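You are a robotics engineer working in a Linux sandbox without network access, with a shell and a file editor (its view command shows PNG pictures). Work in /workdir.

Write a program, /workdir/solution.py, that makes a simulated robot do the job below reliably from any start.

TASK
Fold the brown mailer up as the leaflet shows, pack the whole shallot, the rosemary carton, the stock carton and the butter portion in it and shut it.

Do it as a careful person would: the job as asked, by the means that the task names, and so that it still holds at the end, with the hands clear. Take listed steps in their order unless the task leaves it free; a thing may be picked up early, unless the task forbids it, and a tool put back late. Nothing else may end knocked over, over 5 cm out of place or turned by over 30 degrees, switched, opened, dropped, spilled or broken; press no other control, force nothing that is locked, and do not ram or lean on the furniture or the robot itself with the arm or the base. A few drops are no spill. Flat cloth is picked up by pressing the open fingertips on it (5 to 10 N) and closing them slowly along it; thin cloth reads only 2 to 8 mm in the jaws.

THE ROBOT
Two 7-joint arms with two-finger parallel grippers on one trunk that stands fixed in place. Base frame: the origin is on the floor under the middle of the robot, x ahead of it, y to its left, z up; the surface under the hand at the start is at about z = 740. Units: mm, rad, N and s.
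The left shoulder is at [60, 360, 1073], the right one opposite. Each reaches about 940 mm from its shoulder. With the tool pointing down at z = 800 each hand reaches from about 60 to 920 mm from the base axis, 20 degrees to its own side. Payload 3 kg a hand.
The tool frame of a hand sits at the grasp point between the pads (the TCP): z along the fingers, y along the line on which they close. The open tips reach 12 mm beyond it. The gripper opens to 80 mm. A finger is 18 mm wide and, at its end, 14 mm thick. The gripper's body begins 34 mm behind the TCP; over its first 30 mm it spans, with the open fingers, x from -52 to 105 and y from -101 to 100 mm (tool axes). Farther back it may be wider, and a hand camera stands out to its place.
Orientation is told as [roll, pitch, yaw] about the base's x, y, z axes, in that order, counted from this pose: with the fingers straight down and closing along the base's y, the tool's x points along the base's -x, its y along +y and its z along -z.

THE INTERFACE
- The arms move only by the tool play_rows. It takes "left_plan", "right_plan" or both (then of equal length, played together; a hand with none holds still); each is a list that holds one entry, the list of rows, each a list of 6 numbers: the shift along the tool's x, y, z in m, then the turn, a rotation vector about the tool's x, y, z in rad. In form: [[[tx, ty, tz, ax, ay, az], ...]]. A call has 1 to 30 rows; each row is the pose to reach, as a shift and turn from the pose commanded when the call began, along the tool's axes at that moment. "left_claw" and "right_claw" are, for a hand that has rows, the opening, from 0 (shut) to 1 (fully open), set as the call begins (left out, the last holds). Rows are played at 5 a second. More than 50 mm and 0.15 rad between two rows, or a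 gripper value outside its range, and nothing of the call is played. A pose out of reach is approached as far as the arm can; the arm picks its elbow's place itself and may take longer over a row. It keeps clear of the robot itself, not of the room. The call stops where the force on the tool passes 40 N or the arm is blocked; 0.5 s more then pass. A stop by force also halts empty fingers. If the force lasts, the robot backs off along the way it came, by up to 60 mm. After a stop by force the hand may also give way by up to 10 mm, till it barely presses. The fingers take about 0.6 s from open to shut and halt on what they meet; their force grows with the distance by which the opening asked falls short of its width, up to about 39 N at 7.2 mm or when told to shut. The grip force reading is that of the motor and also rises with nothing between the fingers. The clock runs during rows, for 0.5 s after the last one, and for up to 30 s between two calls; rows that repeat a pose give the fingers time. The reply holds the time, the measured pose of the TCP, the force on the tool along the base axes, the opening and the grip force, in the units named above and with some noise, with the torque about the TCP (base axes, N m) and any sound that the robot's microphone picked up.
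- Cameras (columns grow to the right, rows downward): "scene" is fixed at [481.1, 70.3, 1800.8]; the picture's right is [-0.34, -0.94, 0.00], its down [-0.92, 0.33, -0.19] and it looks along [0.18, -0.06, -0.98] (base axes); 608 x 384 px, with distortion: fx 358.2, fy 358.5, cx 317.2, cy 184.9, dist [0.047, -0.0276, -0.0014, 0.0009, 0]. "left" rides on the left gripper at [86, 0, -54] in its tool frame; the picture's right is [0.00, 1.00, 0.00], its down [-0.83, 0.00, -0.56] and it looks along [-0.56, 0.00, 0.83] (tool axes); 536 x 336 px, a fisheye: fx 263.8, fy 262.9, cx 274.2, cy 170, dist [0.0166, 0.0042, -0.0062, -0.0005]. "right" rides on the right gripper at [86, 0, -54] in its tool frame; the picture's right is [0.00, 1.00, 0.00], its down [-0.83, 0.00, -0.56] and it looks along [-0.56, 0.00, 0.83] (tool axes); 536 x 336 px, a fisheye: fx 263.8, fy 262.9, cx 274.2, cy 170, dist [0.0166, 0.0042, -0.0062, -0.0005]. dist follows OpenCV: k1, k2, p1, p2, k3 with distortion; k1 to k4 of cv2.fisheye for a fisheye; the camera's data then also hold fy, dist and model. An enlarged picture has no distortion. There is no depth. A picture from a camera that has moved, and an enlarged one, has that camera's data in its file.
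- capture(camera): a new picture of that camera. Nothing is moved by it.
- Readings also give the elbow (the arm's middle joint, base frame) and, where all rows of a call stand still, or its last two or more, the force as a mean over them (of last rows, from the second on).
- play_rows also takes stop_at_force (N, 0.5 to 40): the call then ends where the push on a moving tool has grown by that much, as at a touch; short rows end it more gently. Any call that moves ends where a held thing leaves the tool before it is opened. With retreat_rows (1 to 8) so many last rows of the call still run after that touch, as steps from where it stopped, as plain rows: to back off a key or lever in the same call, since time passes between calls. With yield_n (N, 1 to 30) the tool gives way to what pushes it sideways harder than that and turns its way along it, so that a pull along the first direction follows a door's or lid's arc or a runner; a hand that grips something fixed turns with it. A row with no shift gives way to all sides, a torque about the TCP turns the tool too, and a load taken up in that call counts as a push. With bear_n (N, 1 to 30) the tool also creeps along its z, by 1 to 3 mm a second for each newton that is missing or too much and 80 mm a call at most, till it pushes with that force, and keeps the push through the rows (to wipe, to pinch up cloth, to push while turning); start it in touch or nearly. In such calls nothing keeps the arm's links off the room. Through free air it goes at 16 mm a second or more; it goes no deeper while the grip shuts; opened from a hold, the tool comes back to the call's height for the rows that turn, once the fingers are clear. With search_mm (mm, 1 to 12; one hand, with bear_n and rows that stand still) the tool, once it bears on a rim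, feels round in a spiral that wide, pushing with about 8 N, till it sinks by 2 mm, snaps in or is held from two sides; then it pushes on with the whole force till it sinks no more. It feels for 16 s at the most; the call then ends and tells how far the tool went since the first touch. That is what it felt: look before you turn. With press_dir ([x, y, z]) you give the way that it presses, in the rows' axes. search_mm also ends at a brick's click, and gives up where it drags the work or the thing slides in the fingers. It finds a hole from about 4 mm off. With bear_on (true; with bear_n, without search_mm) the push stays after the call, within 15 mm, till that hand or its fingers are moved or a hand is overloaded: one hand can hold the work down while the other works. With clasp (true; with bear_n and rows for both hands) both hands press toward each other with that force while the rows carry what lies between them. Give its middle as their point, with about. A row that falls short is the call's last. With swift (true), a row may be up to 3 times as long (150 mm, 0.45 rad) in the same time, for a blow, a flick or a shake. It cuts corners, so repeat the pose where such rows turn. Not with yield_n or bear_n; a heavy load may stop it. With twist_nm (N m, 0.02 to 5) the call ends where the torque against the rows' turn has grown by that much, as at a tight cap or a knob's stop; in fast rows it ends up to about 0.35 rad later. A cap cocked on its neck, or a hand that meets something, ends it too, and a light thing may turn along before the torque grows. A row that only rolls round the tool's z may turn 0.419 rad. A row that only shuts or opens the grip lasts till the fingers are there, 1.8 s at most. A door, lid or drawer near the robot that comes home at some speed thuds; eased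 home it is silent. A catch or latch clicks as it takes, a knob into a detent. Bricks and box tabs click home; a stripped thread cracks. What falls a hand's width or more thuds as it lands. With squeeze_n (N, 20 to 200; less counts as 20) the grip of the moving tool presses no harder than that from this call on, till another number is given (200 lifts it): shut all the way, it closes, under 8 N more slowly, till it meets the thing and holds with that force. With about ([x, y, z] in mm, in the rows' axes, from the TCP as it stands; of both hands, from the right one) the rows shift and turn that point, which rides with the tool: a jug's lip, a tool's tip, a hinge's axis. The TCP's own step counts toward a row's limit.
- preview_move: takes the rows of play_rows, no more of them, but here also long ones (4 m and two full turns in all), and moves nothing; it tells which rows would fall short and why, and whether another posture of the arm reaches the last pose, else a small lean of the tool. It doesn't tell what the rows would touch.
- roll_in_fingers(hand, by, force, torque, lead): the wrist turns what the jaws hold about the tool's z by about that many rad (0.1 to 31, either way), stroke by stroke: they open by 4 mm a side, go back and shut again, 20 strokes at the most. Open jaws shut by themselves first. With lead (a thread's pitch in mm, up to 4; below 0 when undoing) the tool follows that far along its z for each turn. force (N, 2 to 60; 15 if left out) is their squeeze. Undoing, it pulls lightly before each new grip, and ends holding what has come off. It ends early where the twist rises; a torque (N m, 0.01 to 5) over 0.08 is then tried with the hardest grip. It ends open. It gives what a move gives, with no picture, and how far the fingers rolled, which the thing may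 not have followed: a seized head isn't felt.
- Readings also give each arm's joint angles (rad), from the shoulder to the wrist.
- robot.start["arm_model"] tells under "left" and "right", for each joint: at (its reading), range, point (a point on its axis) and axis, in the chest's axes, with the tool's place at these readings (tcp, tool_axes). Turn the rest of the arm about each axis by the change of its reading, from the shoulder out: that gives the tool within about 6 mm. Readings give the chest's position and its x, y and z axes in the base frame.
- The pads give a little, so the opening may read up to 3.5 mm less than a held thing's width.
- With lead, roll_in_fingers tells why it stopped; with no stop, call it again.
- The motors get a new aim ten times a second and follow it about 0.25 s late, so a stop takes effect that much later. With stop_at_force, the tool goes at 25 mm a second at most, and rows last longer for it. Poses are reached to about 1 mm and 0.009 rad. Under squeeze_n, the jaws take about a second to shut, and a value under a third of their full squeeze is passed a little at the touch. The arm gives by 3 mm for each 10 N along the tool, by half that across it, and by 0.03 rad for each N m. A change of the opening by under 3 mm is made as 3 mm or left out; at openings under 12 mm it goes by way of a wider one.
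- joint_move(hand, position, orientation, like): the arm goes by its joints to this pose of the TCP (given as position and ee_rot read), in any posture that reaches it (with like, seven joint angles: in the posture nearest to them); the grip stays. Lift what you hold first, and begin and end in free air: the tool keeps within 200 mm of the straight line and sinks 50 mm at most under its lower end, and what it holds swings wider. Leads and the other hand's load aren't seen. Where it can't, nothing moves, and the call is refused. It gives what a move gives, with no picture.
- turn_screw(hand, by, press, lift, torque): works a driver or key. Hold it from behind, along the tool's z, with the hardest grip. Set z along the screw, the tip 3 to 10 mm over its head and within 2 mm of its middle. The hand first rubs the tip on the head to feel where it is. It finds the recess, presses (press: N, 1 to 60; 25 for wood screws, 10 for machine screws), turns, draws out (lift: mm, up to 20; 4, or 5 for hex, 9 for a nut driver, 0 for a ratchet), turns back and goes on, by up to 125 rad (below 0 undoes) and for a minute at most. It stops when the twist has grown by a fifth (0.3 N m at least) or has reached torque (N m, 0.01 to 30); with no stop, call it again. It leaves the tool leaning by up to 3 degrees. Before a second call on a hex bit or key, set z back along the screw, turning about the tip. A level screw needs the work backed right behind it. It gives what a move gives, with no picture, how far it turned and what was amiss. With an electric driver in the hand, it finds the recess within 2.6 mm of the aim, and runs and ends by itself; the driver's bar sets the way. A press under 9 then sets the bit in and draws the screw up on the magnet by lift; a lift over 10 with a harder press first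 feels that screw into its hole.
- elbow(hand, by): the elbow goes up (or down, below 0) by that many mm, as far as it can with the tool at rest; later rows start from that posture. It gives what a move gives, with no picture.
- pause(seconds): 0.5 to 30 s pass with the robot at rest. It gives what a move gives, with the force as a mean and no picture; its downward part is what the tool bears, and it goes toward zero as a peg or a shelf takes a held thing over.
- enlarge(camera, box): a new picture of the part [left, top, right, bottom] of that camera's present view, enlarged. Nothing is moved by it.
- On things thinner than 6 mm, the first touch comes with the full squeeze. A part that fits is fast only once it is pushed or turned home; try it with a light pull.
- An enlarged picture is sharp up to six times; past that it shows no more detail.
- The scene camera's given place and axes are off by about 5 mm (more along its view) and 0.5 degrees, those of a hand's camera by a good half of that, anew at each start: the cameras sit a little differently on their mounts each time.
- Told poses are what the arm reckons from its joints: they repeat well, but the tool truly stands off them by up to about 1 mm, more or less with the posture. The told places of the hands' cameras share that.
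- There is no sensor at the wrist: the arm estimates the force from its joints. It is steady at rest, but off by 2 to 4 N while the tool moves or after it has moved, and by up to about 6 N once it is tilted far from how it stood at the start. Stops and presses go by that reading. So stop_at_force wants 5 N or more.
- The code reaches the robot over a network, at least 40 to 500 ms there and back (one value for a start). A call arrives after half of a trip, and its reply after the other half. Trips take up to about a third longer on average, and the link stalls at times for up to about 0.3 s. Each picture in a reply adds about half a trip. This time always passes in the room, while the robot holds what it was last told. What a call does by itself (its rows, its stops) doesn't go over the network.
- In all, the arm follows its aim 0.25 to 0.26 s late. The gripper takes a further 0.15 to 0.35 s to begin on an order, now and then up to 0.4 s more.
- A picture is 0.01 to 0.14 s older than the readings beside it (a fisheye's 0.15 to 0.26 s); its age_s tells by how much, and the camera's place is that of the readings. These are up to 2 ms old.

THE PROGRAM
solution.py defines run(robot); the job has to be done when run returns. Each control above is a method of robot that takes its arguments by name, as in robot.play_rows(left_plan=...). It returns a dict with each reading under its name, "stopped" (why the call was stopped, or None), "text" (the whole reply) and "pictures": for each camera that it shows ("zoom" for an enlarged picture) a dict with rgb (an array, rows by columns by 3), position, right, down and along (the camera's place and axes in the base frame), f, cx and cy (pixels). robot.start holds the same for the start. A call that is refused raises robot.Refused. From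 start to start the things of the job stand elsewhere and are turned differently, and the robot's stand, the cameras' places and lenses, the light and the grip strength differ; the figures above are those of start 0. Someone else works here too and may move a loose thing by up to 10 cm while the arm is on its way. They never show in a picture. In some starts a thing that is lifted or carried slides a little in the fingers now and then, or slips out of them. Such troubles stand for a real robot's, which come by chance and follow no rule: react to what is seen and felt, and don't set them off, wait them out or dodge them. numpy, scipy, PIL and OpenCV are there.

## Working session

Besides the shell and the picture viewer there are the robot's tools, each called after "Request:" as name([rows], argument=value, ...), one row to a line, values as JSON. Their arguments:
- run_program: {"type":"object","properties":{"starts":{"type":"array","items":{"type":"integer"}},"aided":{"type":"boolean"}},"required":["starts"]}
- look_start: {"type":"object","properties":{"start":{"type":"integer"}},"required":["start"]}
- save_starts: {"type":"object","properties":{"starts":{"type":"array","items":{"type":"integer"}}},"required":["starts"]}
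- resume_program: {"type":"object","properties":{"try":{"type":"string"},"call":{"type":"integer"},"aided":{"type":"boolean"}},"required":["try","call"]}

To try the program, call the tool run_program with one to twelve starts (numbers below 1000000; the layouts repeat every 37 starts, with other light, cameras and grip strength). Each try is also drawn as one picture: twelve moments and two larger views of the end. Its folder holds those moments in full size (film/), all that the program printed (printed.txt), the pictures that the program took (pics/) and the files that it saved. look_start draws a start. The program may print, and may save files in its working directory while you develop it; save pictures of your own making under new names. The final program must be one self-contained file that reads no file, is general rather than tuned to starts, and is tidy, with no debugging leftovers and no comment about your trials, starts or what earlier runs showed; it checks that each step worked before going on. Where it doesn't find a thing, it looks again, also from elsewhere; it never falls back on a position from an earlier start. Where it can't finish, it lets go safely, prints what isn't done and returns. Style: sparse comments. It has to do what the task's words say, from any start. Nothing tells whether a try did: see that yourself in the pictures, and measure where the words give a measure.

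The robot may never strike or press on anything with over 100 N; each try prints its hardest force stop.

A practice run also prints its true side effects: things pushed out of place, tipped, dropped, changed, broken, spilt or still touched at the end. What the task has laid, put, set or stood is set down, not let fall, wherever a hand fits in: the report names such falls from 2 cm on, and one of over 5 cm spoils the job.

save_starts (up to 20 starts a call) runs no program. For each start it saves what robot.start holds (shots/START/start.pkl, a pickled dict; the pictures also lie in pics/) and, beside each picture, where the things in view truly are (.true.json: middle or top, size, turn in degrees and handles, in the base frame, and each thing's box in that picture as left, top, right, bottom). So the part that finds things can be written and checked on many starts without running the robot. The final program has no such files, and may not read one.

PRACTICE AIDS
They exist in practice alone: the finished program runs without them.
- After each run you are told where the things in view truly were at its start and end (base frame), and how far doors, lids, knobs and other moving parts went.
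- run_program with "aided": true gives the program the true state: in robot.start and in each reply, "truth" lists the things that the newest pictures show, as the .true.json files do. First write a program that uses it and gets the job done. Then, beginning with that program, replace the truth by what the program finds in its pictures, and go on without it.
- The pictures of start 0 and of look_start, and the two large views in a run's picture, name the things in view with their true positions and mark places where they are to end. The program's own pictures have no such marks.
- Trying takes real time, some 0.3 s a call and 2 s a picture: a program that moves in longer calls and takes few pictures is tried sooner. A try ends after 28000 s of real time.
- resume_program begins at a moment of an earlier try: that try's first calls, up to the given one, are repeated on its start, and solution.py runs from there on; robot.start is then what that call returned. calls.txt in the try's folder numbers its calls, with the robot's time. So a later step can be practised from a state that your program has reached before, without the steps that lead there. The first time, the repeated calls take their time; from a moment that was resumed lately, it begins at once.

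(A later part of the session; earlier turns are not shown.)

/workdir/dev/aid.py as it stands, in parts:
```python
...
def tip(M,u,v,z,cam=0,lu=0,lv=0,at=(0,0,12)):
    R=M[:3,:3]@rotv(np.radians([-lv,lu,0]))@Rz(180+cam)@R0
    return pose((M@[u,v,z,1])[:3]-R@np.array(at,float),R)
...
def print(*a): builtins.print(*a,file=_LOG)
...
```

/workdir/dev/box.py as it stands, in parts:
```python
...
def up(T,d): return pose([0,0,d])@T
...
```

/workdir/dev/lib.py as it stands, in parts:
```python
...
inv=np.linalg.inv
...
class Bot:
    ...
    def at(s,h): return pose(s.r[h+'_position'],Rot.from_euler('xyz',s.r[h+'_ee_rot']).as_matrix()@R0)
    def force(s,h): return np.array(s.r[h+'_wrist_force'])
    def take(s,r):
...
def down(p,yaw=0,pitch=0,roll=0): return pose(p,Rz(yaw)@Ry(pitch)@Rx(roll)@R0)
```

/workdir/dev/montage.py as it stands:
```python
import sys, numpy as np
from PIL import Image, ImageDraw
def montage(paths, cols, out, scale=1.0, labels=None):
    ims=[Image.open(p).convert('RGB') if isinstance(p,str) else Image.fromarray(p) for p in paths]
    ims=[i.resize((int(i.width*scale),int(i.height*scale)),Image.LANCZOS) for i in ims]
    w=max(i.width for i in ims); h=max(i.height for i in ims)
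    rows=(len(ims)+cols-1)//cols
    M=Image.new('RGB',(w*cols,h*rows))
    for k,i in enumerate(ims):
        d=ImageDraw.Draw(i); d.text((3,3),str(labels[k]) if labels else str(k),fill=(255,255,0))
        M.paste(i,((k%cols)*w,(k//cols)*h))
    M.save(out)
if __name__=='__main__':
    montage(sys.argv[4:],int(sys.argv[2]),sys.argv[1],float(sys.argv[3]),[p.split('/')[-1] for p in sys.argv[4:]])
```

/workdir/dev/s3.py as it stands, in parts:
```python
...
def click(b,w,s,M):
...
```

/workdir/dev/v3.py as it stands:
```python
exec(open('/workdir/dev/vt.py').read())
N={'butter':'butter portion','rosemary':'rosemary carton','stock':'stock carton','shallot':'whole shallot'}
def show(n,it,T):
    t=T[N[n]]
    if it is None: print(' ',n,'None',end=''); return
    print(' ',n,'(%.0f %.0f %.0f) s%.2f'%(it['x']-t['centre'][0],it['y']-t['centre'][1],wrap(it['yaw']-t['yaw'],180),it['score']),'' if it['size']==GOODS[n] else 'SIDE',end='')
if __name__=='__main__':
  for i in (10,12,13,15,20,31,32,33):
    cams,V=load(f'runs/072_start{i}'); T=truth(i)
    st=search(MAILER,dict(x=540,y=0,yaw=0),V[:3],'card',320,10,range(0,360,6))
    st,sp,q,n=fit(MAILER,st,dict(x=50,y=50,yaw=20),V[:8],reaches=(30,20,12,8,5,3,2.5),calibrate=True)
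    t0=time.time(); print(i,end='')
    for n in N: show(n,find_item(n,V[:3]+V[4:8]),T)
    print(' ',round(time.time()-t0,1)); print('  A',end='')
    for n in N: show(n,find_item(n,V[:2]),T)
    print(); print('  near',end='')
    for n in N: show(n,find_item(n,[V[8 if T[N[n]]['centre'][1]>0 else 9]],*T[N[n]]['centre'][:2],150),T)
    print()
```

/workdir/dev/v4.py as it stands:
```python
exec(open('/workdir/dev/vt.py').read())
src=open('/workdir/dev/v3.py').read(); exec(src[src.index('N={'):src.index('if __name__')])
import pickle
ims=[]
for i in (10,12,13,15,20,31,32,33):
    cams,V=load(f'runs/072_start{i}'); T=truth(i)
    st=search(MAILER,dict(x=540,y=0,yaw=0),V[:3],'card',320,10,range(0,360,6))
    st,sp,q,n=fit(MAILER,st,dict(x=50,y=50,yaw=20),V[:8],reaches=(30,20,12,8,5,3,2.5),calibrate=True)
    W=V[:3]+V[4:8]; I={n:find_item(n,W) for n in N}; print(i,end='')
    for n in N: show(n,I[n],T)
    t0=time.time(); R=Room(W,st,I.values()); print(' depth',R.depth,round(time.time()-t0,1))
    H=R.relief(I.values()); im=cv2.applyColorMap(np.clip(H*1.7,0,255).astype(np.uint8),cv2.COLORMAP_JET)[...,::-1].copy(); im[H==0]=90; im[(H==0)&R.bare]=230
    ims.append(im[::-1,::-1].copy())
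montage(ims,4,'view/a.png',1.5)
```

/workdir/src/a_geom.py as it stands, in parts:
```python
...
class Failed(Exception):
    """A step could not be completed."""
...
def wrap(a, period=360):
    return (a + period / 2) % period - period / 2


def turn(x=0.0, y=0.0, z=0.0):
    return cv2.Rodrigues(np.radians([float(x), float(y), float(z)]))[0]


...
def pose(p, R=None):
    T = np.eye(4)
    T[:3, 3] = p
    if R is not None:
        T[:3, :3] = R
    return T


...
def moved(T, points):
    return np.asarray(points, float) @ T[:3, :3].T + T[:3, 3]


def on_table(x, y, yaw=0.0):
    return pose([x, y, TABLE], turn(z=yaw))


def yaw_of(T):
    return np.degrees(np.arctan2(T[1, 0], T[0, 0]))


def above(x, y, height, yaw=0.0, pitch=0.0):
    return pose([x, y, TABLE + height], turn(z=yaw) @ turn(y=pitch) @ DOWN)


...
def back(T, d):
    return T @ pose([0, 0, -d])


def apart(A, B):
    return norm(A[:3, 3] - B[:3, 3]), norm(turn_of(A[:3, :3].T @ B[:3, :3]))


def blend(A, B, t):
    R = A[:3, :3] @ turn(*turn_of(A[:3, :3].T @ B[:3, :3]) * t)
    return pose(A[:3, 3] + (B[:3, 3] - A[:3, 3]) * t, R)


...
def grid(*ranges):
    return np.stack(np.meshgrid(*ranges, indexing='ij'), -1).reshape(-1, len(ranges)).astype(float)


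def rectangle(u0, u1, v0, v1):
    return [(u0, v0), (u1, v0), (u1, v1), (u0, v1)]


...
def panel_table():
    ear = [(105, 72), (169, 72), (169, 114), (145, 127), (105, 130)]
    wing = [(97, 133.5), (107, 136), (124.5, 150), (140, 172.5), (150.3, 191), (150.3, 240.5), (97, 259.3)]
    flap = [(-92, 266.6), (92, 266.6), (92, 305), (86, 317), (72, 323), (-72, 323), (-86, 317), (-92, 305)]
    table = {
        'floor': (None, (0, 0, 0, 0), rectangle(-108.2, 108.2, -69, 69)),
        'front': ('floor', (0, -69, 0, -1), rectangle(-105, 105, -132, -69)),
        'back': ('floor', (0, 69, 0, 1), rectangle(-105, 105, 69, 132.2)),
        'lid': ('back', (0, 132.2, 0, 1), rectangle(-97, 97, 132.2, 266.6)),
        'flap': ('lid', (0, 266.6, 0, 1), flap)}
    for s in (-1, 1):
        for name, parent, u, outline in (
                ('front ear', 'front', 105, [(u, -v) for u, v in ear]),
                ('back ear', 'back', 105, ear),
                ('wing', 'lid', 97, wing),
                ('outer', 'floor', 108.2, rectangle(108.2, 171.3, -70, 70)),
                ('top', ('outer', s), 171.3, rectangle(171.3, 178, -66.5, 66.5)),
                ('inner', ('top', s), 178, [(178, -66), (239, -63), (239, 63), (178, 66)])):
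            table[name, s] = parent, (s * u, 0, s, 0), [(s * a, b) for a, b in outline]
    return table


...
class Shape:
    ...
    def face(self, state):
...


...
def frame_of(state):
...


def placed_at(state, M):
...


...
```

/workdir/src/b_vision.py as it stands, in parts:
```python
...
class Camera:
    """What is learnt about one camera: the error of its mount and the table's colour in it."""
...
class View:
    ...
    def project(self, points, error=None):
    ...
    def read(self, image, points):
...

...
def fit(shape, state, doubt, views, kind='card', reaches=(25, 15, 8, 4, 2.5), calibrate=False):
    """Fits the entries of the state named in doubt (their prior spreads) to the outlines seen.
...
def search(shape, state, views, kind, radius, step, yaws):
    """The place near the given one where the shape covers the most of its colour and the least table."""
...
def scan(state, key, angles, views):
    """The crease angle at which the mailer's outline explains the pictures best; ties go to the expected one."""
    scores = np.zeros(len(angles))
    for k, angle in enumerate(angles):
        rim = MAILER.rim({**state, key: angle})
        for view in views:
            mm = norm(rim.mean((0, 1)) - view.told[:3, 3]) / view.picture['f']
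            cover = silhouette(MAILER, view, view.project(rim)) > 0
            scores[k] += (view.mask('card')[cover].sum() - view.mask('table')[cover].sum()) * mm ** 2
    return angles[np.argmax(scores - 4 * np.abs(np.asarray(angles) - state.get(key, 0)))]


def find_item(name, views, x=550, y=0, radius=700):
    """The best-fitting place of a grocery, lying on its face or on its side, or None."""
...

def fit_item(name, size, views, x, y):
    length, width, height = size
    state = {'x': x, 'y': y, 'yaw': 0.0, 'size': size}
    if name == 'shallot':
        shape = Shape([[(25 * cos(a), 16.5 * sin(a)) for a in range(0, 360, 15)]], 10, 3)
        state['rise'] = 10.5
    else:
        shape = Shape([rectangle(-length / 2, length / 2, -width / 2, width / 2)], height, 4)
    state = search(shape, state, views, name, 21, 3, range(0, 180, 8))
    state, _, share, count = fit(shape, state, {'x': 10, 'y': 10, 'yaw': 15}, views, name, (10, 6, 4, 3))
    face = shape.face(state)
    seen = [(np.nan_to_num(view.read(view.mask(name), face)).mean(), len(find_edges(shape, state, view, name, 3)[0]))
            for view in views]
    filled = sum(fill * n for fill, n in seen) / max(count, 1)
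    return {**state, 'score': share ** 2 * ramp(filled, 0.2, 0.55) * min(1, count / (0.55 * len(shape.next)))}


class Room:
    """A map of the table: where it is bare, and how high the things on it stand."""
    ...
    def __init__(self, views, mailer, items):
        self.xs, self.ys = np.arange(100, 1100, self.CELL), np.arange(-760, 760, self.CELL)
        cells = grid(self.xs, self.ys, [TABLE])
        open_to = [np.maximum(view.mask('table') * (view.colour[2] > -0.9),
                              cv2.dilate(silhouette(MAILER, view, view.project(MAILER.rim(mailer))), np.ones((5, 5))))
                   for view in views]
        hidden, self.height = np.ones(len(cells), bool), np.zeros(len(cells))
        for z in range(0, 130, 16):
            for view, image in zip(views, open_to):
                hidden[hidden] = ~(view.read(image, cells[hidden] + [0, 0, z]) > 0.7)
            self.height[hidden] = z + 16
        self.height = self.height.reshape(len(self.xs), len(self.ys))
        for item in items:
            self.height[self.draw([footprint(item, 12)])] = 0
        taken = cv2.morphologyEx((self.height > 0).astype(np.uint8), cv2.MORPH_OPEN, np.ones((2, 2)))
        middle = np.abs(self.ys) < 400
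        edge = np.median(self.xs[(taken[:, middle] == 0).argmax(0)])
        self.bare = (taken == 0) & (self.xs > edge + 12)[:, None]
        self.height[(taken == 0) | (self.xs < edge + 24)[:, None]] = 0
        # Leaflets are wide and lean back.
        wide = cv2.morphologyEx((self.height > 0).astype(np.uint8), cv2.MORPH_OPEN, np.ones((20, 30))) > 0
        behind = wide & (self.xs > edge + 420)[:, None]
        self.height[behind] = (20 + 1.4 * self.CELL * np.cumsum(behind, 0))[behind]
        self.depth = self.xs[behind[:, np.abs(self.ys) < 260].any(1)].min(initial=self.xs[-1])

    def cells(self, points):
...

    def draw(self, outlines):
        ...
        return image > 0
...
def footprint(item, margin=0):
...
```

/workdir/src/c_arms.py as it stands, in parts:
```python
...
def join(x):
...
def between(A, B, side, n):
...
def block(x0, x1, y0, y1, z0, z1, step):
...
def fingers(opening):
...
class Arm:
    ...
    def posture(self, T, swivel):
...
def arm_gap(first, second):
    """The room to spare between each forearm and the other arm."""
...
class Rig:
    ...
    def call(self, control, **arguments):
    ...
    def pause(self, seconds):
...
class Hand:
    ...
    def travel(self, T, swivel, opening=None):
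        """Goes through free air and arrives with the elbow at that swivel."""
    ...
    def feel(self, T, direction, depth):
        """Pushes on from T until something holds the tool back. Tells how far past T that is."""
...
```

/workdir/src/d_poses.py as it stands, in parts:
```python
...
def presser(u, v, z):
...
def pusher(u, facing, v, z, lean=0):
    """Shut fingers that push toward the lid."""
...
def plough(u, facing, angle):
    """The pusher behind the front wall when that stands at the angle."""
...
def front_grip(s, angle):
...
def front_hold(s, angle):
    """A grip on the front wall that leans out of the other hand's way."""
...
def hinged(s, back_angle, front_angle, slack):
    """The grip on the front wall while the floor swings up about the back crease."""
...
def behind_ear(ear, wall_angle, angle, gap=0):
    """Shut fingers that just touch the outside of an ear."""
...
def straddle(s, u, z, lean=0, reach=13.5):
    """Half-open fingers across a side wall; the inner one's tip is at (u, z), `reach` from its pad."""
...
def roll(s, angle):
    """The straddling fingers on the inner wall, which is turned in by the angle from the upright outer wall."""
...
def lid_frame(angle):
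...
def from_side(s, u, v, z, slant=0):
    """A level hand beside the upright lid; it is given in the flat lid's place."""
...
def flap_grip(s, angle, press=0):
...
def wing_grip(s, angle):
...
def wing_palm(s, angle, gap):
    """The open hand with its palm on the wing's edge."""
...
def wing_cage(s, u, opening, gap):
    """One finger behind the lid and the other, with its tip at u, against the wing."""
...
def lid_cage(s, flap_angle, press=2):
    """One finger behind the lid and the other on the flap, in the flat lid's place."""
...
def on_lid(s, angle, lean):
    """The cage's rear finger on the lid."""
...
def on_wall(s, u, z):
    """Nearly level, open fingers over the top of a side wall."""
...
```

```bash
cd /workdir; cat > src/e_plan.py <<'EOF'


# Planning: which hand does what, in which posture.

SWIVELS = 5, 25, 50


class Planner:
    def __init__(self, hands, room):
        self.hands, self.room = hands, room
        self.relief = room.relief()
        self.x = min(480.0, room.depth - 262)

    def bench(self, hand):
        """Where the mailer lies while this hand raises the back wall."""
        return on_table(self.x, 120 * hand.side, 90 + 90 * hand.side)

    def centre(self):
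        return on_table(self.x + 20, 0, -90)

    def options(self, hand, poses, opening):
        """The swivels at which the hand can pass the poses, each with the joints' slack and route."""
        cloud = np.r_[BODY, fingers(opening)]
        if any(self.room.clashes(self.relief, moved(T, cloud)) for T in poses):
            return []
        routes = [(swivel, hand.arm.route(poses, hand.arm.posture(poses[0], swivel))) for swivel in SWIVELS]
        return [(swivel, hand.arm.slack(route), route) for swivel, route in routes if hand.arm.slack(route) > 4]

    def front(self, M):
        """How to raise the front wall: the pushing hand, its u and facing, and the swivels of pusher and presser."""
        plans = []
        for hand in self.hands:
            for u in (-40, 0, 40):
                for presser_swivel, presser_slack, (_, pressing) in self.options(
                        hand.other, M @ [presser(u, 15, 110), presser(u, 15, 0)], 80):
                    bones = hand.other.arm.bones(pressing)
                    for facing in (0, 180):
                        poses = [pusher(u, facing, -160, 110), pusher(u, facing, -139, 0), plough(u, facing, 55),
                                 plough(u, facing, 95), pusher(u, facing, -145, 55, 30)]
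                        for swivel, slack, route in self.options(hand, M @ poses, 0):
                            gap = min(arm_gap(bones, hand.arm.bones(q)) for q in route)
                            score = min(slack, presser_slack, (gap + 20) / 3, 22) - (swivel + presser_swivel) / 100
                            plans.append((score, (hand, u, facing, swivel, presser_swivel)))
        score, plan = max(plans, key=lambda entry: entry[0], default=(0, None))
        return plan if score > 6 else None

    def shove(self, M, distance):
        """How both hands push the flat blank toward its lid: for each its u, facing and swivel."""
        plans = []
        for s in (-1, 1):
            plan, score = {}, np.inf
            for hand in self.hands:
                u = 210 * s * hand.side
                ways = [(slack, facing, swivel, route) for facing in (0, 90, 180, 270)
                        for swivel, slack, route in self.options(
                            hand, M @ [pusher(u, facing, v, z) for v, z in ((-80, 90), (-75, 0), (distance - 65, 0))], 0)]
                plan[hand] = (u, *max(ways, key=lambda way: min(way[0], 25) - way[2] / 100, default=(0, 0, 0, None)))
                score = min(score, plan[hand][1])
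            if score:
                gap = min(arm_gap(*[hand.arm.bones(plan[hand][4][k]) for hand in self.hands]) for k in range(3))
                plans.append((min(score, gap / 3), {hand: (u, facing, swivel) for hand, (u, _, facing, swivel, _) in plan.items()}))
        score, plan = max(plans, key=lambda entry: entry[0], default=(0, None))
        return plan if score > 4 else None

    def ways(self, M, goal):
        """Places for the blank from M to the goal: it is turned where there is room all round."""
        pivot = pose([0, 95, 0])
        start, end = (M @ pivot)[:2, 3], (goal @ pivot)[:2, 3]
        spot = min(self.room.depth - 312, 520), 0
        change = wrap(yaw_of(goal) - yaw_of(M))
        for corner in (start, (start[0], 0)):
            for yaw in yaw_of(M) + np.array([change, change - 360 * np.sign(change)]):
                if abs(yaw - yaw_of(M)) < 230:
                    keys = [(*point, yaw_of(M)) for point in (start, corner, spot)] + [(*spot, yaw), (*end, yaw)]
                    yield [M] + [on_table(*key) @ inv(pivot) for key in steps(keys, 12)]

    def drag(self, M, front_angle):
        """How to bring the blank to a bench: the dragging hand, its side and swivel, the places, the bench's hand."""
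        plans = []
        rim = MAILER.rim({'x': 0, 'y': 0, 'yaw': 0, 'front': 88})[0] - [0, 0, TABLE]
        for folder in self.hands:
            for places in self.ways(M, self.bench(folder)):
                brushes = sum(self.room.clashes(self.relief, moved(place, rim)) for place in places[2:])
                length = sum(apart(A, B)[1] for A, B in zip(places, places[1:]))
                for hand in self.hands:
                    for s in (-1, 1):
                        grip = front_grip(s, front_angle)
                        poses = [M @ hover(grip, 170), M @ grip] + [place @ front_grip(s, 88) for place in places[::3]]
                        for swivel, slack, _ in self.options(hand, poses, 32):
                            score = min(slack, 20) - brushes / 5 - length / 60 - swivel / 100 + (hand is folder) / 2
                            plans.append((score, (hand, s, swivel, places, folder)))
        return max(plans, key=lambda entry: entry[0], default=(0, None))[1]

    def grasp(self, item, height, offset, relief):
        """The best way to take an item: its cost, the hand, the pose and the opening."""
        plans = []
        for hand in self.hands:
            for yaw in item['yaw'], item['yaw'] + 180:
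                T = above(item['x'], item['y'], height + 12, yaw) @ pose([offset, 0, 0])
                slack = hand.arm.slack(hand.arm.route([up(T, 110), T], hand.arm.posture(up(T, 110), 10)))
                for spare in (22, 12) * int(slack > 4):
                    opening = item['size'][1] + spare
                    clashes = self.room.clashes(relief, moved(T, np.r_[BODY, fingers(opening)]))
                    cost = clashes + abs(wrap(yaw + 20 * hand.side)) / 180 - spare / 50 + 2 * (slack < 12)
                    plans.append((cost + max(0, -hand.side * item['y']) / 10, hand, T, opening))
        return min(plans, key=lambda entry: entry[0], default=(np.inf, None, None, None))

    def free_spot(self, item, hand, relief, needed):
        """The nearest place on the hand's side where the item is out of the way and easy to take again."""
        spots = grid(range(290, 790, 12), np.arange(340, 620, 12) * hand.side, (0, 90))
        cost = norm(spots[:, :2] - [item['x'], item['y']], axis=1) + 0.6 * np.abs(spots[:, 0] - 500) + spots[:, 2]
        taken = needed | ~self.room.bare | (relief > 0)
        for x, y, yaw in spots[np.argsort(cost)]:
            spot = {**item, 'x': x, 'y': y, 'yaw': -yaw * hand.side}
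            if not taken[self.room.draw([footprint(spot, 10)])].any():
                cost, taker, T, _ = self.grasp(spot, 12, 0, cv2.dilate(relief, np.ones((5, 5))))
                if cost < 0.5 and taker is hand:
                    return spot
        raise Failed('there is no free spot on the table')


def hover(T, height):
    T = back(T, 80)
    return up(T, height - T[2, 3])
EOF
cat > src/f_job.py <<'EOF'


class Job:
    def __init__(self, robot):
        self.rig = Rig(robot)
        self.hands = self.rig.left, self.rig.right
        self.cameras = {name: Camera(name) for name in ('scene', 'left', 'right')}
        self.scene = self.box = self.room = self.planner = None
        self.items, self.packed = {}, []
        self.lead = self.rig.right
        self.swivel = 10

    def steps(self):
        yield 'find the mailer and the groceries', self.survey
        yield 'raise the front wall', self.raise_front
        yield 'raise the back wall', self.raise_back
        for first in (True, False):
            for ear in ('front ear', 'back ear'):
                yield f'fold in a {ear}', lambda ear=ear, first=first: self.fold_ear(ear, self.worker(first))
        for first in (False, True):
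            yield 'roll and lock a side wall', lambda first=first: self.fold_side(self.worker(first))
        for name in PACKING:
            yield f'pack the {name}', lambda name=name: self.pack(name)
        yield 'crease the tuck flap', self.crease_flap
        yield 'fold in the lid wings', self.crease_wings
        yield 'shut the lid', self.shut

    def attempt(self, step, tries=4):
        for remaining in reversed(range(tries)):
            try:
                return step()
            except Failed as trouble:
                print(f'Trouble: {trouble}')
                self.withdraw()
                if not remaining:
                    raise
                if self.planner:
                    self.try_to(self.observe)

    @staticmethod
    def try_to(action, *arguments):
        try:
            action(*arguments)
        except Failed as trouble:
            print(f'Trouble: {trouble}')
            return False
        return True

    @property
    def M(self):
        return frame_of(self.box)

    def angle(self, name):
        return self.box.get(name, 0.0)

    def work(self, paths, **options):
        """Moves hands along poses given in the mailer's frame."""
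        return self.rig.move({hand: self.M @ np.array(path) for hand, path in paths.items()}, **options)

    def both(self, path_of, **options):
        """Moves both hands, each on its own side of the centred mailer."""
        self.work({hand: path_of(-hand.side) for hand in self.hands}, **options)

    def rest(self, hand, opening=80):
        hand.travel(above(450, 300 * hand.side, 280, -60 * hand.side, -18), self.swivel, opening)

    def stand_aside(self, hand):
        hand.travel(above(340, 580 * hand.side, 310, -65 * hand.side, -25), 10, 80)

    def withdraw(self):
        """Lets go of everything and brings the hands to rest."""
        for hand in self.hands:
            self.try_to(self.back_off, hand)
        for hand in sorted(self.hands, key=lambda hand: hand.side * hand.aim[1, 3], reverse=True):
            self.try_to(self.rest, hand)

    def back_off(self, hand):
        if hand.holds in GOODS and hand.width() > 12:
            self.set_down(hand, self.items[hand.holds])
        hand.holds = None
        if hand.aim[2, 3] < TABLE + 250:
            if hand.width() < 60:
                hand.grip(hand.width() + (8 if hand.width() > 25 else 20), squeeze_n=200)
            hand.move(back(hand.aim, 70 if hand.aim[2, 2] < -0.5 else 130), speed=15)
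        hand.move(up(hand.aim, max(0, TABLE + (310 if self.box and self.angle('back') else 200) - hand.aim[2, 3])))

    # Looking

    def view(self, name):
        return View(self.cameras[name], self.rig.call('capture', camera=name)['pictures'][name])

    def zoom(self, points, margin):
        uv = self.scene.project(np.reshape(points, (-1, 3)))
        size = np.array(self.scene.rgb.shape[1::-1])
        box = np.r_[np.clip(uv.min(0) - margin / 3, 0, size - 40), np.clip(uv.max(0) + margin / 3, 40, size)]
        reply = self.rig.call('enlarge', camera='scene', box=box.astype(int).tolist())
        return View(self.cameras['scene'], reply['pictures']['zoom'])

    def sweep(self, x, y, height, yaw, pitch):
        self.rig.move({hand: above(x, y * hand.side, height, yaw * hand.side, pitch) for hand in self.hands}, hold=1)
        return [self.view(hand.name) for hand in self.hands]

    def survey(self):
        views = self.sweep(430, 360, 320, 0, 25)
        self.scene = self.view('scene')
        views.append(self.scene)
        box = search(MAILER, {'x': 540, 'y': 0, 'yaw': 0}, views, 'card', 320, 10, range(0, 360, 6))
        close = self.zoom(MAILER.rim(box), 60)
        views += self.sweep(540, 260, 270, -90, 10) + self.sweep(640, 230, 260, -165, 0)
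        box, _, share, count = fit(MAILER, box, {'x': 50, 'y': 50, 'yaw': 20}, views + [close],
                                   reaches=(30, 20, 12, 8, 5, 3, 2.5), calibrate=True)
        if share < 0.85 or count < 400:
            raise Failed('the mailer was not found')
        self.box = box
        self.items = {name: find_item(name, views) for name in GOODS}
        for name, item in self.items.items():
            self.items[name] = item or self.find(name)
        self.room = Room(views, box, self.items.values())
        self.planner = Planner(self.hands, self.room)

    def find(self, name):
        """Looks for a grocery all over the table, from one place after another."""
        for place in ((430, 360, 320, 0, 25), (620, 440, 320, -30, 10), (400, 480, 320, -70, 25)):
            item = find_item(name, self.sweep(*place) + [self.view('scene')])
            if item:
                return item
        raise Failed(f'the {name} was not found')

    def observe(self, *unsure):
        """Updates the mailer's place and creases; the unsure ones may stand anyhow. Tells how far it has moved."""
        views = [self.view(hand.name) for hand in self.hands]
        for wide in (False, True):
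            box = dict(self.box)
            if wide:
                views.append(self.zoom(MAILER.rim(box), 130))
                box = search(MAILER, box, views, 'card', 140, 7, range(-60, 61, 4))
            for name in unsure:
                box[name] = scan(box, name, range(0, 121, 6), views)
            doubt = {'x': 15, 'y': 15, 'yaw': 6, **{name: 5 for name in PANELS if box.get(name) or name in unsure}}
            box, spread, share, count = fit(MAILER, box, doubt, views)
            if share > 0.8 and count > 60 and max(spread['x'], spread['y'], 3 * spread['yaw']) < 2:
                distance, angle = apart(self.M, frame_of(box))
                self.box = box
                return distance + 3 * angle
        raise Failed('the mailer is not seen clearly')

    def confirm(self, *unsure):
        if self.observe(*unsure) > 20:
            raise Failed('the mailer has moved')

    def check(self, name, expected, least):
        self.box[name] = expected
        self.observe(name)
        if self.angle(name) < least:
            raise Failed(f'the crease {name} stands at {self.angle(name):.0f} degrees')

    # The groceries

    def relief(self, without):
        height = self.room.relief([item for name, item in self.items.items() if name != without])
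        points = np.r_[MAILER.face(self.box), MAILER.rim(self.box)[1]]
        np.maximum.at(height, tuple(self.room.cells(points).T), points[:, 2] - TABLE)
        return height

    def grasp(self, name, offset=0):
        return self.planner.grasp(self.items[name], 10.5 if name == 'shallot' else 12, offset, self.relief(name))

    def pick(self, name, offset=0):
        """Takes a grocery, looking again just before the fingers go down. Tells by which hand."""
        looked = None
        for _ in range(6):
            _, hand, T, opening = self.grasp(name, offset)
            if hand is None:
                raise Failed(f'the {name} is out of reach')
            if looked and looked[0] is hand and max(apart(T, looked[1])) < 12:
                break
            if self.crosses(hand, T):
                self.stand_aside(hand.other)
            hand.travel(up(T, 110), 10, opening)
            item = self.items[name]
            seen = find_item(name, [self.view(hand.name)], item['x'], item['y'], 170)
            self.items[name], looked = seen or self.find(name), seen and (hand, T)
        else:
            raise Failed(f'the {name} does not stay put')
        hand.move(up(T, 35), opening=opening)
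        if hand.move(T, speed=5, hold=1, stop_at_force=7):
            raise Failed(f'the fingers met something beside the {name}')
        hand.grip(0, 6, squeeze_n=20)
        if abs(hand.width() + 1 - self.items[name]['size'][1]) > 5:
            raise Failed(f'missed the {name}')
        hand.holds = name
        return hand

    @staticmethod
    def crosses(hand, T):
        return hand.side * (T[1, 3] - hand.other.aim[1, 3]) < 450

    def carry(self, hand, goal):
        """Carries the held grocery to a place over the goal, as low as what lies between allows."""
        relief = self.relief(hand.holds)
        length, width, _ = self.items[hand.holds]['size']
        cloud = np.r_[BODY, fingers(width), block(-length / 2 - 20, length / 2 + 20, -width / 2, width / 2, 22, 36, 8)]
        for height in (45, 65, 85, 120, 160, 320):
            start, end = (up(T, TABLE + height - T[2, 3]) for T in (hand.aim, goal))
            if not any(self.room.clashes(relief, moved(T, cloud)) for T in between(start, end, hand.side, 16)):
                break
        hand.move([start, end], speed=30)

    def set_down(self, hand, spot):
        yaw = spot['yaw'] + 180 * round(wrap(yaw_of(hand.aim @ pose([0, 0, 0], DOWN)) - spot['yaw']) / 180)
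        T = above(spot['x'], spot['y'], 24, yaw)
        if apart(hand.aim, T)[0] > 15:
            self.carry(hand, T)
        hand.move(T, speed=5, stop_at_force=7)
        self.items[hand.holds] = spot
        self.release(hand, 14)

    @staticmethod
    def release(hand, spare):
        hand.holds = None
        hand.grip(hand.width() + spare, 3, squeeze_n=200)
        hand.move(up(hand.aim, 95), hold=1)

    def clear_way(self, places):
        """Parks the groceries that lie where the mailer and the hands will pass."""
        outline = cv2.convexHull(np.concatenate([moved(M, EXTENT)[:, :2] for M in places]).astype(np.float32))
        needed = self.room.draw([outline[:, 0], rectangle(0, 1100, -335, 335)])
        while True:
            names = [name for name, item in self.items.items() if needed[self.room.draw([footprint(item)])].any()]
            if not names:
                return
            self.attempt(lambda: self.park(min(names, key=lambda name: self.grasp(name)[0]), needed))

    def park(self, name, needed):
        hand = self.pick(name)
        self.set_down(hand, self.planner.free_spot(self.items[name], hand, self.relief(name), needed))
        self.rest(hand)

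    def pack(self, name):
        self.let_go()
        self.swivel = 15
        self.centre()
        u, v, twist, offset, slide = PACKING[name]
        hand = self.pick(name, offset)

        def over(z, v=v - slide):
            return tip(u, v, z, 270 + twist) @ pose([offset, 0, 0])
        self.carry(hand, self.M @ tip(-260 * hand.side, -65, 105, 270))
        self.work({hand: [tip(-260 * hand.side, -65, 105, 270), over(105, -50), over(105)]}, hold=1)
        seen = self.in_hand(hand)
        if abs(seen - offset) > 9:
            raise Failed(f'the {name} has slid in the fingers')
        offset = max(seen, v - 13)
        self.confirm()
        if self.work({hand: [over(92), over(72)]}, speed=5, stop_at_force=7):
            raise Failed(f'the {name} met a wall')
        self.work({hand: over(45)}, speed=15)
        if not self.work({hand: over(21)}, speed=4, stop_at_force=7) and slide:
            self.work({hand: over(21, v)}, speed=4, hold=1)
        self.release(hand, 7)
        item = self.items[name] = placed_at(self.items[name], self.M @ pose([u, v, 0], turn(z=90 + twist)))
        seen = find_item(name, [self.view(hand.name)], item['x'], item['y'], 90)
        self.work({hand: [tip(u, -65, 115, 270), tip(-260 * hand.side, -65, 150, 270)]})
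        if not seen:
            raise Failed(f'the {name} is not in the mailer')
        self.items[name] = seen
        self.packed.append(name)

    def in_hand(self, hand):
        """How far off its middle the grocery is held."""
        T, item = hand.at(), self.items[hand.holds]
        seen = fit_item(hand.holds, item['size'], [self.view(hand.name)], T[0, 3], T[1, 3], T[2, 3] - TABLE - 24)
        if seen['score'] < 0.15:
            raise Failed(f'the {hand.holds} is not seen in the hand')
        return (T[:2, 3] - [seen['x'], seen['y']]) @ T[:2, 0]

    # The front and back walls

    def raise_front(self):
        if self.angle('front') > 40:
            return
        for distance in range(0, 240, 40):
            M = self.M @ pose([0, distance, 0])
            plan = self.planner.front(M)
            drag = plan and self.planner.drag(M, 55)
            shove = drag and distance and self.planner.shove(self.M, distance)
            if drag and (shove or not distance):
                break
        else:
            raise Failed('the front wall is out of reach')
        self.clear_way([self.M] + drag[3][:25])
        if shove:
            self.shove(shove, distance)
            plan = self.planner.front(self.M) or plan
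        hand, u, facing, swivel, presser_swivel = plan
        self.stand_aside(hand)
        hand.other.travel(self.M @ presser(u, 15, 110), presser_swivel, 80)
        self.work({hand.other: presser(u, 15, 14)})
        self.work({hand.other: presser(u, 15, -7)}, speed=4, hold=1)
        hand.travel(self.M @ pusher(u, facing, -160, 110), swivel, 0)
        self.confirm()
        if self.angle('front') < 12:
            self.lift_edge(hand, u, facing)
        self.work({hand: [pusher(u, facing, -142, 20), pusher(u, facing, -140, 4)]}, speed=10, hold=1)
        self.work({hand: [plough(u, facing, angle) for angle in range(15, 96, 4)]})
        self.rig.pause(10)
        self.work({hand: [plough(u, facing, angle) for angle in (85, 75, 65)]
                   + [pusher(u, facing, -145, 55, 30), pusher(u, facing, -160, 110, 10)]}, speed=15)
        self.work({hand.other: [presser(u, 15, 20), presser(u, 60, 130)]}, hold=1)
        self.check('front', 55, 40)
        self.withdraw()

    def lift_edge(self, hand, u, facing):
        """Lifts the flat front wall by the friction of a fingertip on its edge, so that it stays a little open."""
        self.work({hand: [pusher(u, facing, -145, 25), pusher(u, facing, -139, 6)]}, speed=15, hold=1)
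        floor = 0.4 - hand.feel(self.M @ pusher(u, facing, -139, 0), np.array([0, 0, -1]), 2.5)
        self.work({hand: [pusher(u, facing, -139, floor), pusher(u, facing, -137, floor)]}, speed=2, hold=1)
        width = 63 - hand.feel(self.M @ pusher(u, facing, -132, floor), self.M[:3, 1], 3)
        arc = [(-69 - (width - 3 - 0.3 * min(angle, 6)) * cos(angle), floor + width * sin(angle))
               for angle in range(2, 41, 2)]
        self.work({hand: [pusher(u, facing, v, z) for v, z in arc]}, hold=1)
        self.work({hand: pusher(u, facing, -150, 45)}, speed=10)

    def shove(self, plan, distance):
        def move(*points, **options):
            self.work({hand: [pusher(u, facing, v, z) for v, z in points]
                       for hand, (u, facing, _) in plan.items()}, **options)
        for hand, (u, facing, swivel) in plan.items():
            hand.travel(self.M @ pusher(u, facing, -80, 90), swivel, 0)
        self.confirm()
        move((-75, 20), (-75, 0.8), speed=10, hold=1)
        move((distance - 65, 0.8), speed=8)
        move((distance - 80, 10), (distance - 80, 130), hold=1)
        self.box = placed_at(self.box, self.M @ pose([0, distance, 0]))
        self.confirm()
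        self.withdraw()

    def pinch(self, hand, grip_at, swivel, height=170):
        """Takes the front wall between the fingers."""
        start = grip_at(self.angle('front'))
        hand.travel(self.M @ hover(start, height), swivel, 32)
        self.work({hand: hover(start, 140)}, hold=1)
        self.confirm()
        grip = grip_at(self.angle('front'))
        self.work({hand: back(grip, 40)})
        self.work({hand: grip}, speed=12, hold=1)
        hand.grip(0, 5, squeeze_n=200)
        if not 1.5 < hand.width() < 6:
            raise Failed('missed the front wall')
        hand.holds = 'mailer'

    def unpinch(self, hand, grip_at, angle):
        self.work({hand: grip_at(angle)}, speed=5, spin=4)
        self.box['front'], hand.holds = angle, None
        hand.grip(26, 3)
        self.work({hand: hover(grip_at(angle), 140)}, hold=1)

    def drag(self, hand, s, places):
        """Slides the pinched mailer through the places, with its front wall upright."""
        grip = front_grip(s, 88)
        self.work({hand: [front_grip(s, angle) for angle in np.linspace(self.angle('front'), 88, 4)]}, spin=5)
        shift = inv(places[0]) @ self.M
        try:
            hand.move([up(M @ blend(shift, np.eye(4), t) @ grip, 3) for M, t in zip(places, np.linspace(0, 1, len(places)))]
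                      + [places[-1] @ grip], speed=18, spin=4.5, hold=1)
        finally:
            self.box = placed_at(self.box, hand.aim @ inv(grip))

    def near(self, goal, distance, angle):
        return np.less(apart(self.M, goal), (distance, angle)).all()

    def raise_back(self):
        hand = self.lead.other
        if not self.near(self.planner.bench(hand), 20, 7):
            plan = self.planner.drag(self.M, self.angle('front'))
            if not plan:
                raise Failed('the mailer cannot be brought within reach')
            dragger, s, swivel, places, hand = plan
            self.lead = hand.other
            self.clear_way(places[:25])
            self.stand_aside(dragger.other)
            self.pinch(dragger, lambda angle: front_grip(s, angle), swivel, 320 if self.angle('back') else 170)
            self.drag(dragger, s, places)
            self.unpinch(dragger, lambda angle: front_grip(s, angle), 60)
            self.observe('front')
            self.withdraw()
            if not self.near(self.planner.bench(hand), 20, 7):
                raise Failed('the mailer has not followed the hand')
        s, helper = hand.side, hand.other

        def swing(*keys):
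            self.work({hand: [hinged(s, *key) for key in steps(keys, 5)]}, speed=12, spin=4.6)
        self.pinch(hand, lambda angle: front_grip(s, angle), 8)
        if self.angle('back') < 50:
            self.work({hand: front_grip(s, 55)}, speed=5, spin=4)
            if self.angle('back') < 20:
                helper.travel(self.M @ presser(0, 308, 120), 8, 80)
                self.box['front'] = 55
                self.confirm()
                self.work({helper: presser(0, 308, 12)})
                self.work({helper: presser(0, 308, -4)}, speed=2, hold=1)
            swing((0, 55, 0), (10, 60, 2), (20, 65, 4), (45, 55, 4), (70, 28, 4), (87, 12, 7))
            if self.angle('back') < 20:
                self.work({helper: [presser(0, 310, 20), presser(0, 370, 140)]})
            self.stand_aside(helper)
            self.box['back'] = 30
            swing((87, 12, 7), (110, 15, 7), (125, 15, 7), (138, 15, 7))
            self.rig.pause(12)
            swing((138, 15, 7), (110, 15, 6), (85, 20, 3), (60, 30, 0), (30, 45, 0), (0, 70, 0))
        swing((0, 70, 0), (0, 100, 0), (0, 127, 0))
        self.rig.pause(12)
        swing((0, 127, 0), (0, 100, 0), (0, 75, 0))
        self.unpinch(hand, lambda angle: front_grip(s, angle), 75)
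        self.check('back', 64, 50)

    # The side walls

    def worker(self, first):
        return self.lead.other if first else self.lead

    def centre(self):
        """Turns and slides the mailer to the middle, with its front toward the robot."""
        goal, hand = self.planner.centre(), self.lead
        if self.near(goal, 30, 7):
            return
        s = -hand.side
        self.let_go()
        self.stand_aside(hand.other)
        hand.move(up(hand.aim, max(0, TABLE + 320 - hand.aim[2, 3])))
        self.pinch(hand, lambda angle: front_grip(s, angle), 45, 320)
        rest = self.angle('front')
        self.drag(hand, s, [blend(self.M, goal, t) for t in np.linspace(0, 1, 13)])
        self.unpinch(hand, lambda angle: front_grip(s, angle), rest)
        self.rest(hand.other)
        self.observe()
        if not self.near(goal, 30, 7):
            raise Failed('the mailer has not followed the hand')

    def hold(self, hand):
        """Has this hand hold the front wall upright and press the mailer onto the table."""
        self.swivel = 60
        self.centre()
        if not hand.holds:
            self.let_go()
            self.rest(hand.other)
            self.pinch(hand, lambda angle: front_hold(-hand.side, angle), 60)
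            self.box['front'] = 90
            self.work({hand: front_hold(-hand.side, 90)}, speed=5, spin=4)
            self.work({hand: up(front_hold(-hand.side, 90), -7)}, speed=2, hold=1)
            self.confirm()

    def let_go(self):
        for hand in self.hands:
            if hand.holds:
                locked = any(self.angle(('inner', s)) > 80 for s in (-1, 1))
                self.work({hand: front_hold(-hand.side, 90)}, speed=4)
                self.unpinch(hand, lambda angle: front_hold(-hand.side, angle), 90 if locked else 76)
                self.rest(hand)

    def fold_ear(self, kind, hand):
        s = -hand.side
        ear = kind, s
        self.hold(hand.other)
        wall = self.angle(PANELS[ear][0])

        def outward(angle, gap, u, z):
            return pose([s * u, 0, z]) @ behind_ear(ear, wall, angle, gap)
        self.work({hand: outward(0, 10, 80, 60)}, opening=0)
        self.work({hand: [outward(0, 10, 35, 8), outward(0, 10, 0, 0)]}, speed=20)
        self.work({hand: [behind_ear(ear, wall, angle) for angle in np.linspace(0, 135, 19)]}, speed=8)
        self.rig.pause(10)
        self.work({hand: [behind_ear(ear, wall, angle) for angle in range(125, 59, -10)] + [outward(60, 0, 60, 50)]},
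                  speed=15)
        self.rest(hand)
        self.check(ear, 82, 62)

    def fold_side(self, hand):
        s = -hand.side
        self.hold(hand.other)
        self.lift_side(hand, s)
        unloaded = hand.read('wrist_force')[2]
        self.work({hand: [roll(s, angle) for angle in range(63, 85, 3)]}, hold=1)
        for angle in range(90, 136, 5):
            self.work({hand: roll(s, angle)}, speed=1.5, hold=1)
            for _ in range(15):
                if hand.read('wrist_force')[2] - unloaded < 13:
                    break
                self.rig.pause(2)
        locked = self.lock_side(hand, s)
        self.rest(hand)
        self.box.update({('top', s): 88, ('inner', s): 92, ('front ear', s): 90, ('back ear', s): 90, 'back': 88.5})
        self.check(('outer', s), 90, 83)
        if not locked:
            raise Failed('the tabs have not clicked')

    def lift_side(self, hand, s):
        """Lifts the box to get a finger to the side's edge, and swings the outer wall up."""
        def held(angle, z):
            return up(front_hold(-s, angle), z)
        if self.angle(('inner', -s)) > 80:
            lift = [held(90, z) for z in (2, 23, 15, 7, 0)]
        else:
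            lift = [held(75, 3), held(72, 42), held(74, 28), held(77, 14), held(80, 0)]
        self.work({hand.other: [held(90, 0)] + lift[:2]}, speed=10, hold=1)
        self.work({hand: [straddle(s, 262, 90, 8), straddle(s, 250, 14, 8)]}, opening=STRADDLE)
        self.work({hand: straddle(s, 236, 14, 8)}, speed=3, hold=1)
        self.work({hand: [straddle(s, u, z, 8) for u, z in ((235, 17), (231, 22), (225, 30))], hand.other: lift[2:]},
                  speed=4, hold=1)
        self.work({hand.other: [held(90, 0), held(90, -7)]}, speed=3, hold=1)
        arc = (25, 116, 8), (35, 112, 5), (50, 108, 0), (70, 108, 0), (90, 108, 0), (105, 107, 0), (116, 105, 0)
        self.work({hand: [straddle(s, 108 + r * cos(a), r * sin(a), lean) for a, r, lean in arc]}, speed=6, hold=1)

    def lock_side(self, hand, s):
        """Squeezes the double wall together and presses it down until its tabs click."""
        def move(*points, **options):
            self.work({hand: [tip(s * u, -5, z, 270, s * lean) for u, z, lean in points]}, **{'speed': 2, **options})
        clicks = self.rig.clicks
        for u, z, opening in ((102, 33, 36), (103, 30, 26), (104, 27, 18)):
            move((u, z, 0), opening=opening, hold=2)
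        for opening in (6.5, 5.5, 7.5, 6.5):
            if hand.width() < 19.5:
                move((105, 25, 0), opening=15 if hand.width() < 12 else None)
                hand.grip(opening, 5)
            for _ in range(3):
                if hand.width() < 13:
                    break
                # The tabs have caught on the floor: rocking the wall frees them.
                move((101, 28, -7), spin=2.3, opening=22, hold=1)
                hand.grip(0)
                move((102, 28, 2), (104, 29, 11), spin=1.15, hold=3)
                move((105, 27, 0), spin=2.3, hold=1)
                if hand.width() < 13:
                    hand.grip(14, 2)
                    move((105, 25, 0))
                    hand.grip(opening, 5)
            if hand.width() > 13:
                break
            move((105, 12, 0), speed=1.5, hold=2)
            for _ in range(5):
                if self.rig.clicks < clicks + 2:
                    self.rig.pause(2)
            if self.rig.clicks > clicks:
                move((105, 10.5, 0), speed=1.5)
                self.rig.pause(3)
                break
        move((105, 23, 0), speed=4)
        hand.grip(28, 3)
        move((105, 120, 0), speed=45)
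        return self.rig.clicks > clicks

    # The lid

    def lid(self):
        return lid_frame(self.angle('lid') + self.angle('back') - 89.5)

    def beside(self, hand, opening):
        hand.travel(self.M @ lid_frame(0) @ from_side(-hand.side, 260, 270, -10), 15, opening)

    def crease_flap(self):
        self.centre()
        hand = self.lead.other
        s = -hand.side
        self.rest(hand.other)
        self.beside(hand, 32)
        self.confirm('flap')
        lid, start = self.lid(), self.angle('flap')
        self.work({hand: lid @ back(flap_grip(s, start), 90)})
        self.work({hand: lid @ flap_grip(s, start)}, speed=20, hold=1)
        hand.grip(0, 5)
        if not 1.5 < hand.width() < 6:
            raise Failed('missed the tuck flap')
        self.work({hand: [lid @ flap_grip(s, angle, 2.5) for angle in np.linspace(start, 100, 17)]})
        self.rig.pause(3)
        self.work({hand: [lid @ flap_grip(s, angle, 1) for angle in np.linspace(95, 55, 7)]})
        self.work({hand: lid @ flap_grip(s, 55)}, opening=24, hold=3)
        self.work({hand: lid @ back(flap_grip(s, 55), 110)})
        self.beside(hand, 32)
        self.check('flap', 55, 40)

    def crease_wings(self):
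        wings = [('wing', s) for s in (-1, 1)]
        self.centre()
        for hand in self.hands:
            self.beside(hand, 32)
        self.confirm(*wings)
        lid = self.lid()
        start = {s: self.angle(('wing', s)) for s in (-1, 1)}
        if min(start.values()) < 40:
            self.open_wings(lid, {s: min(angle, 50) for s, angle in start.items()})
        # Caged between the lid and a finger, the wings are bent far enough to stay square.
        self.both(lambda s: lid @ wing_cage(s, 150, 32, 11), opening=32, hold=2)
        self.both(lambda s: lid @ wing_cage(s, 56, 32, 11), speed=6, hold=1)
        self.both(lambda s: lid @ wing_cage(s, 56, 20, 1), opening=20, hold=4)
        self.rig.pause(6)
        for opening in (36, 56, 76):
            self.both(lambda s: lid @ wing_cage(s, 56, opening, 1), speed=5, opening=opening)
        self.both(lambda s: lid @ [wing_cage(s, 70, 76, 5), wing_cage(s, 230, 76, 5)], hold=1)
        self.box.update({wing: 94 for wing in wings})
        self.observe(*wings)
        if min(map(self.angle, wings)) < 82:
            raise Failed('a wing stands out')

    def open_wings(self, lid, start):
        """Bends the wings by their tips, then pushes them square with the palms."""
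        self.both(lambda s: lid @ back(wing_grip(s, start[s]), 70), opening=32)
        self.both(lambda s: lid @ wing_grip(s, start[s]), speed=20, hold=1)
        self.both(lambda s: lid @ wing_grip(s, start[s]), opening=0, hold=4)
        if not all(1.5 < hand.width() < 6 for hand in self.hands):
            raise Failed('missed a wing')
        loose = {s: max(25, angle) for s, angle in start.items()}
        self.both(lambda s: [lid @ wing_grip(s, angle) for angle in np.linspace(start[s], 50, 15)])
        self.rig.pause(2)
        self.both(lambda s: [lid @ wing_grip(s, angle) for angle in np.linspace(50, loose[s], 6)])
        self.both(lambda s: lid @ wing_grip(s, loose[s]), opening=80, hold=3)
        self.both(lambda s: lid @ wing_palm(s, loose[s], 12), speed=15, hold=1)
        self.both(lambda s: [lid @ wing_palm(s, angle, gap) for angle, gap in np.linspace((loose[s], 0), (90, -1), 12)],
                  speed=7, hold=1)
        self.both(lambda s: lid @ wing_palm(s, 90, 90), speed=20)

    def shut(self):
        self.centre()
        hand, helper = self.lead.other, self.lead
        s = -hand.side
        helper.travel(self.M @ on_wall(-s, 220, 60), 15, 80)
        hand.move(up(hand.aim, max(0, TABLE + 300 - hand.aim[2, 3])))
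        hand.travel(self.M @ tip(s * 60, 30, 300, 90 - 90 * s), 40, CAGE)
        self.confirm('lid')
        self.work({helper: [on_wall(-s, 150, 20), on_wall(-s, 104.5, 4)]})
        self.work({helper: on_wall(-s, 104.5, -5)}, speed=3, hold=1)
        start, flap = self.angle('lid') + self.angle('back') - 89.5, self.angle('flap')
        if start < 68:
            cage = lid_frame(start) @ lid_cage(s, flap)
            self.work({hand: [back(cage, 70), back(cage, 6)]}, speed=20, hold=1)
            self.work({hand: [lid_frame(start) @ lid_cage(s, angle) for angle in np.linspace(flap, 110, 9)]}, speed=3)
            self.work({hand: [lid_frame(angle) @ lid_cage(s, 111) for angle in np.linspace(start, 72.5, 30)]}, speed=6)
            self.work({hand: [on_lid(s, 73.9, 23), on_lid(s, 77.9, 13)]}, speed=2, spin=2.3, hold=1)
        else:
            self.work({hand: up(on_lid(s, start, 0), 15)})
        self.work({hand: on_lid(s, 84.5, 0)}, speed=3, hold=1)
        self.work({hand: on_lid(s, 91.7, 0)}, speed=2, hold=4)
        self.work({hand: up(on_lid(s, 90, 0), 130)}, speed=15)
        self.work({helper: [on_wall(-s, 104.5, 20), on_wall(-s, 230, 60)]}, speed=25)
        self.rest(hand)
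        self.box['flap'] = 90
        self.check('lid', 89, 85)


def run(robot):
    job = Job(robot)
    todo = list(job.steps())
    while todo:
        if not job.try_to(job.attempt, todo[0][1]):
            print('Not done:', '; '.join(name for name, _ in todo))
            return
        todo.pop(0)
    job.withdraw()
    print('The mailer is folded, packed and shut.')
EOF
python3 - <<'EOF'
import re
p='/workdir/src/b_vision.py'; s=open(p).read()
s=s.replace("def fit_item(name, size, views, x, y):","def fit_item(name, size, views, x, y, rise=0):")
s=s.replace("state = {'x': x, 'y': y, 'yaw': 0.0, 'size': size}","state = {'x': x, 'y': y, 'yaw': 0.0, 'size': size, 'rise': rise}")
s=s.replace("state['rise'] = 10.5","state['rise'] += 10.5")
s=s.replace("""        wide = cv2.morphologyEx((self.height > 0).astype(np.uint8), cv2.MORPH_OPEN, np.ones((20, 30))) > 0
        behind = wide & (self.xs > edge + 420)[:, None]
""","""        wide = cv2.morphologyEx((self.height > 0).astype(np.uint8), cv2.MORPH_OPEN, np.ones((20, 30)))
        behind = (cv2.dilate(wide, np.ones((31, 21))) > 0) & (self.height > 0) & (self.xs > edge + 420)[:, None]
""")
open(p,'w').write(s)
EOF
sed -i 's/\[a-d\]_/[a-f]_/' dev/vt.py; python3 dev/v4.py
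```

```text
10  butter (-0 0 1) s0.45   rosemary (2 -2 -0) s0.97   stock (0 -1 -1) s0.86   shallot (-0 1 1) s1.00  depth 796.0 0.1
12  butter (1 -0 -0) s0.92   rosemary (-0 -0 -0) s1.00   stock (2 0 -0) s0.92   shallot (-3 -1 0) s1.00  depth 802.0 0.1
13  butter (-1 -0 0) s0.93   rosemary (-2 -0 -0) s1.00   stock (-0 0 -0) s0.72   shallot (-0 2 2) s1.00  depth 892.0 0.1
15  butter (1 -1 0) s0.97   rosemary (1 1 -0) s1.00   stock (2 -1 1) s0.78   shallot (3 3 4) s1.00  depth 838.0 0.1
20  butter (-1 -2 -1) s0.64   rosemary (0 -2 -0) s1.00   stock (-0 -1 1) s0.73   shallot (2 -0 -0) s1.00  depth 940.0 0.1
31  butter (-1 -1 0) s1.00   rosemary (1 -1 1) s1.00   stock (-0 -1 1) s0.99   shallot (1 -4 -1) s1.00  depth 772.0 0.1
32  butter (2 -0 -0) s0.81   rosemary (0 0 0) s1.00   stock (1 0 0) s1.00   shallot (-4 1 1) s1.00  depth 832.0 0.1
33  butter (-1 0 0) s1.00   rosemary (1 0 0) s1.00   stock (-0 -1 1) s0.84   shallot (6 -1 -1) s1.00  depth 856.0 0.1
```

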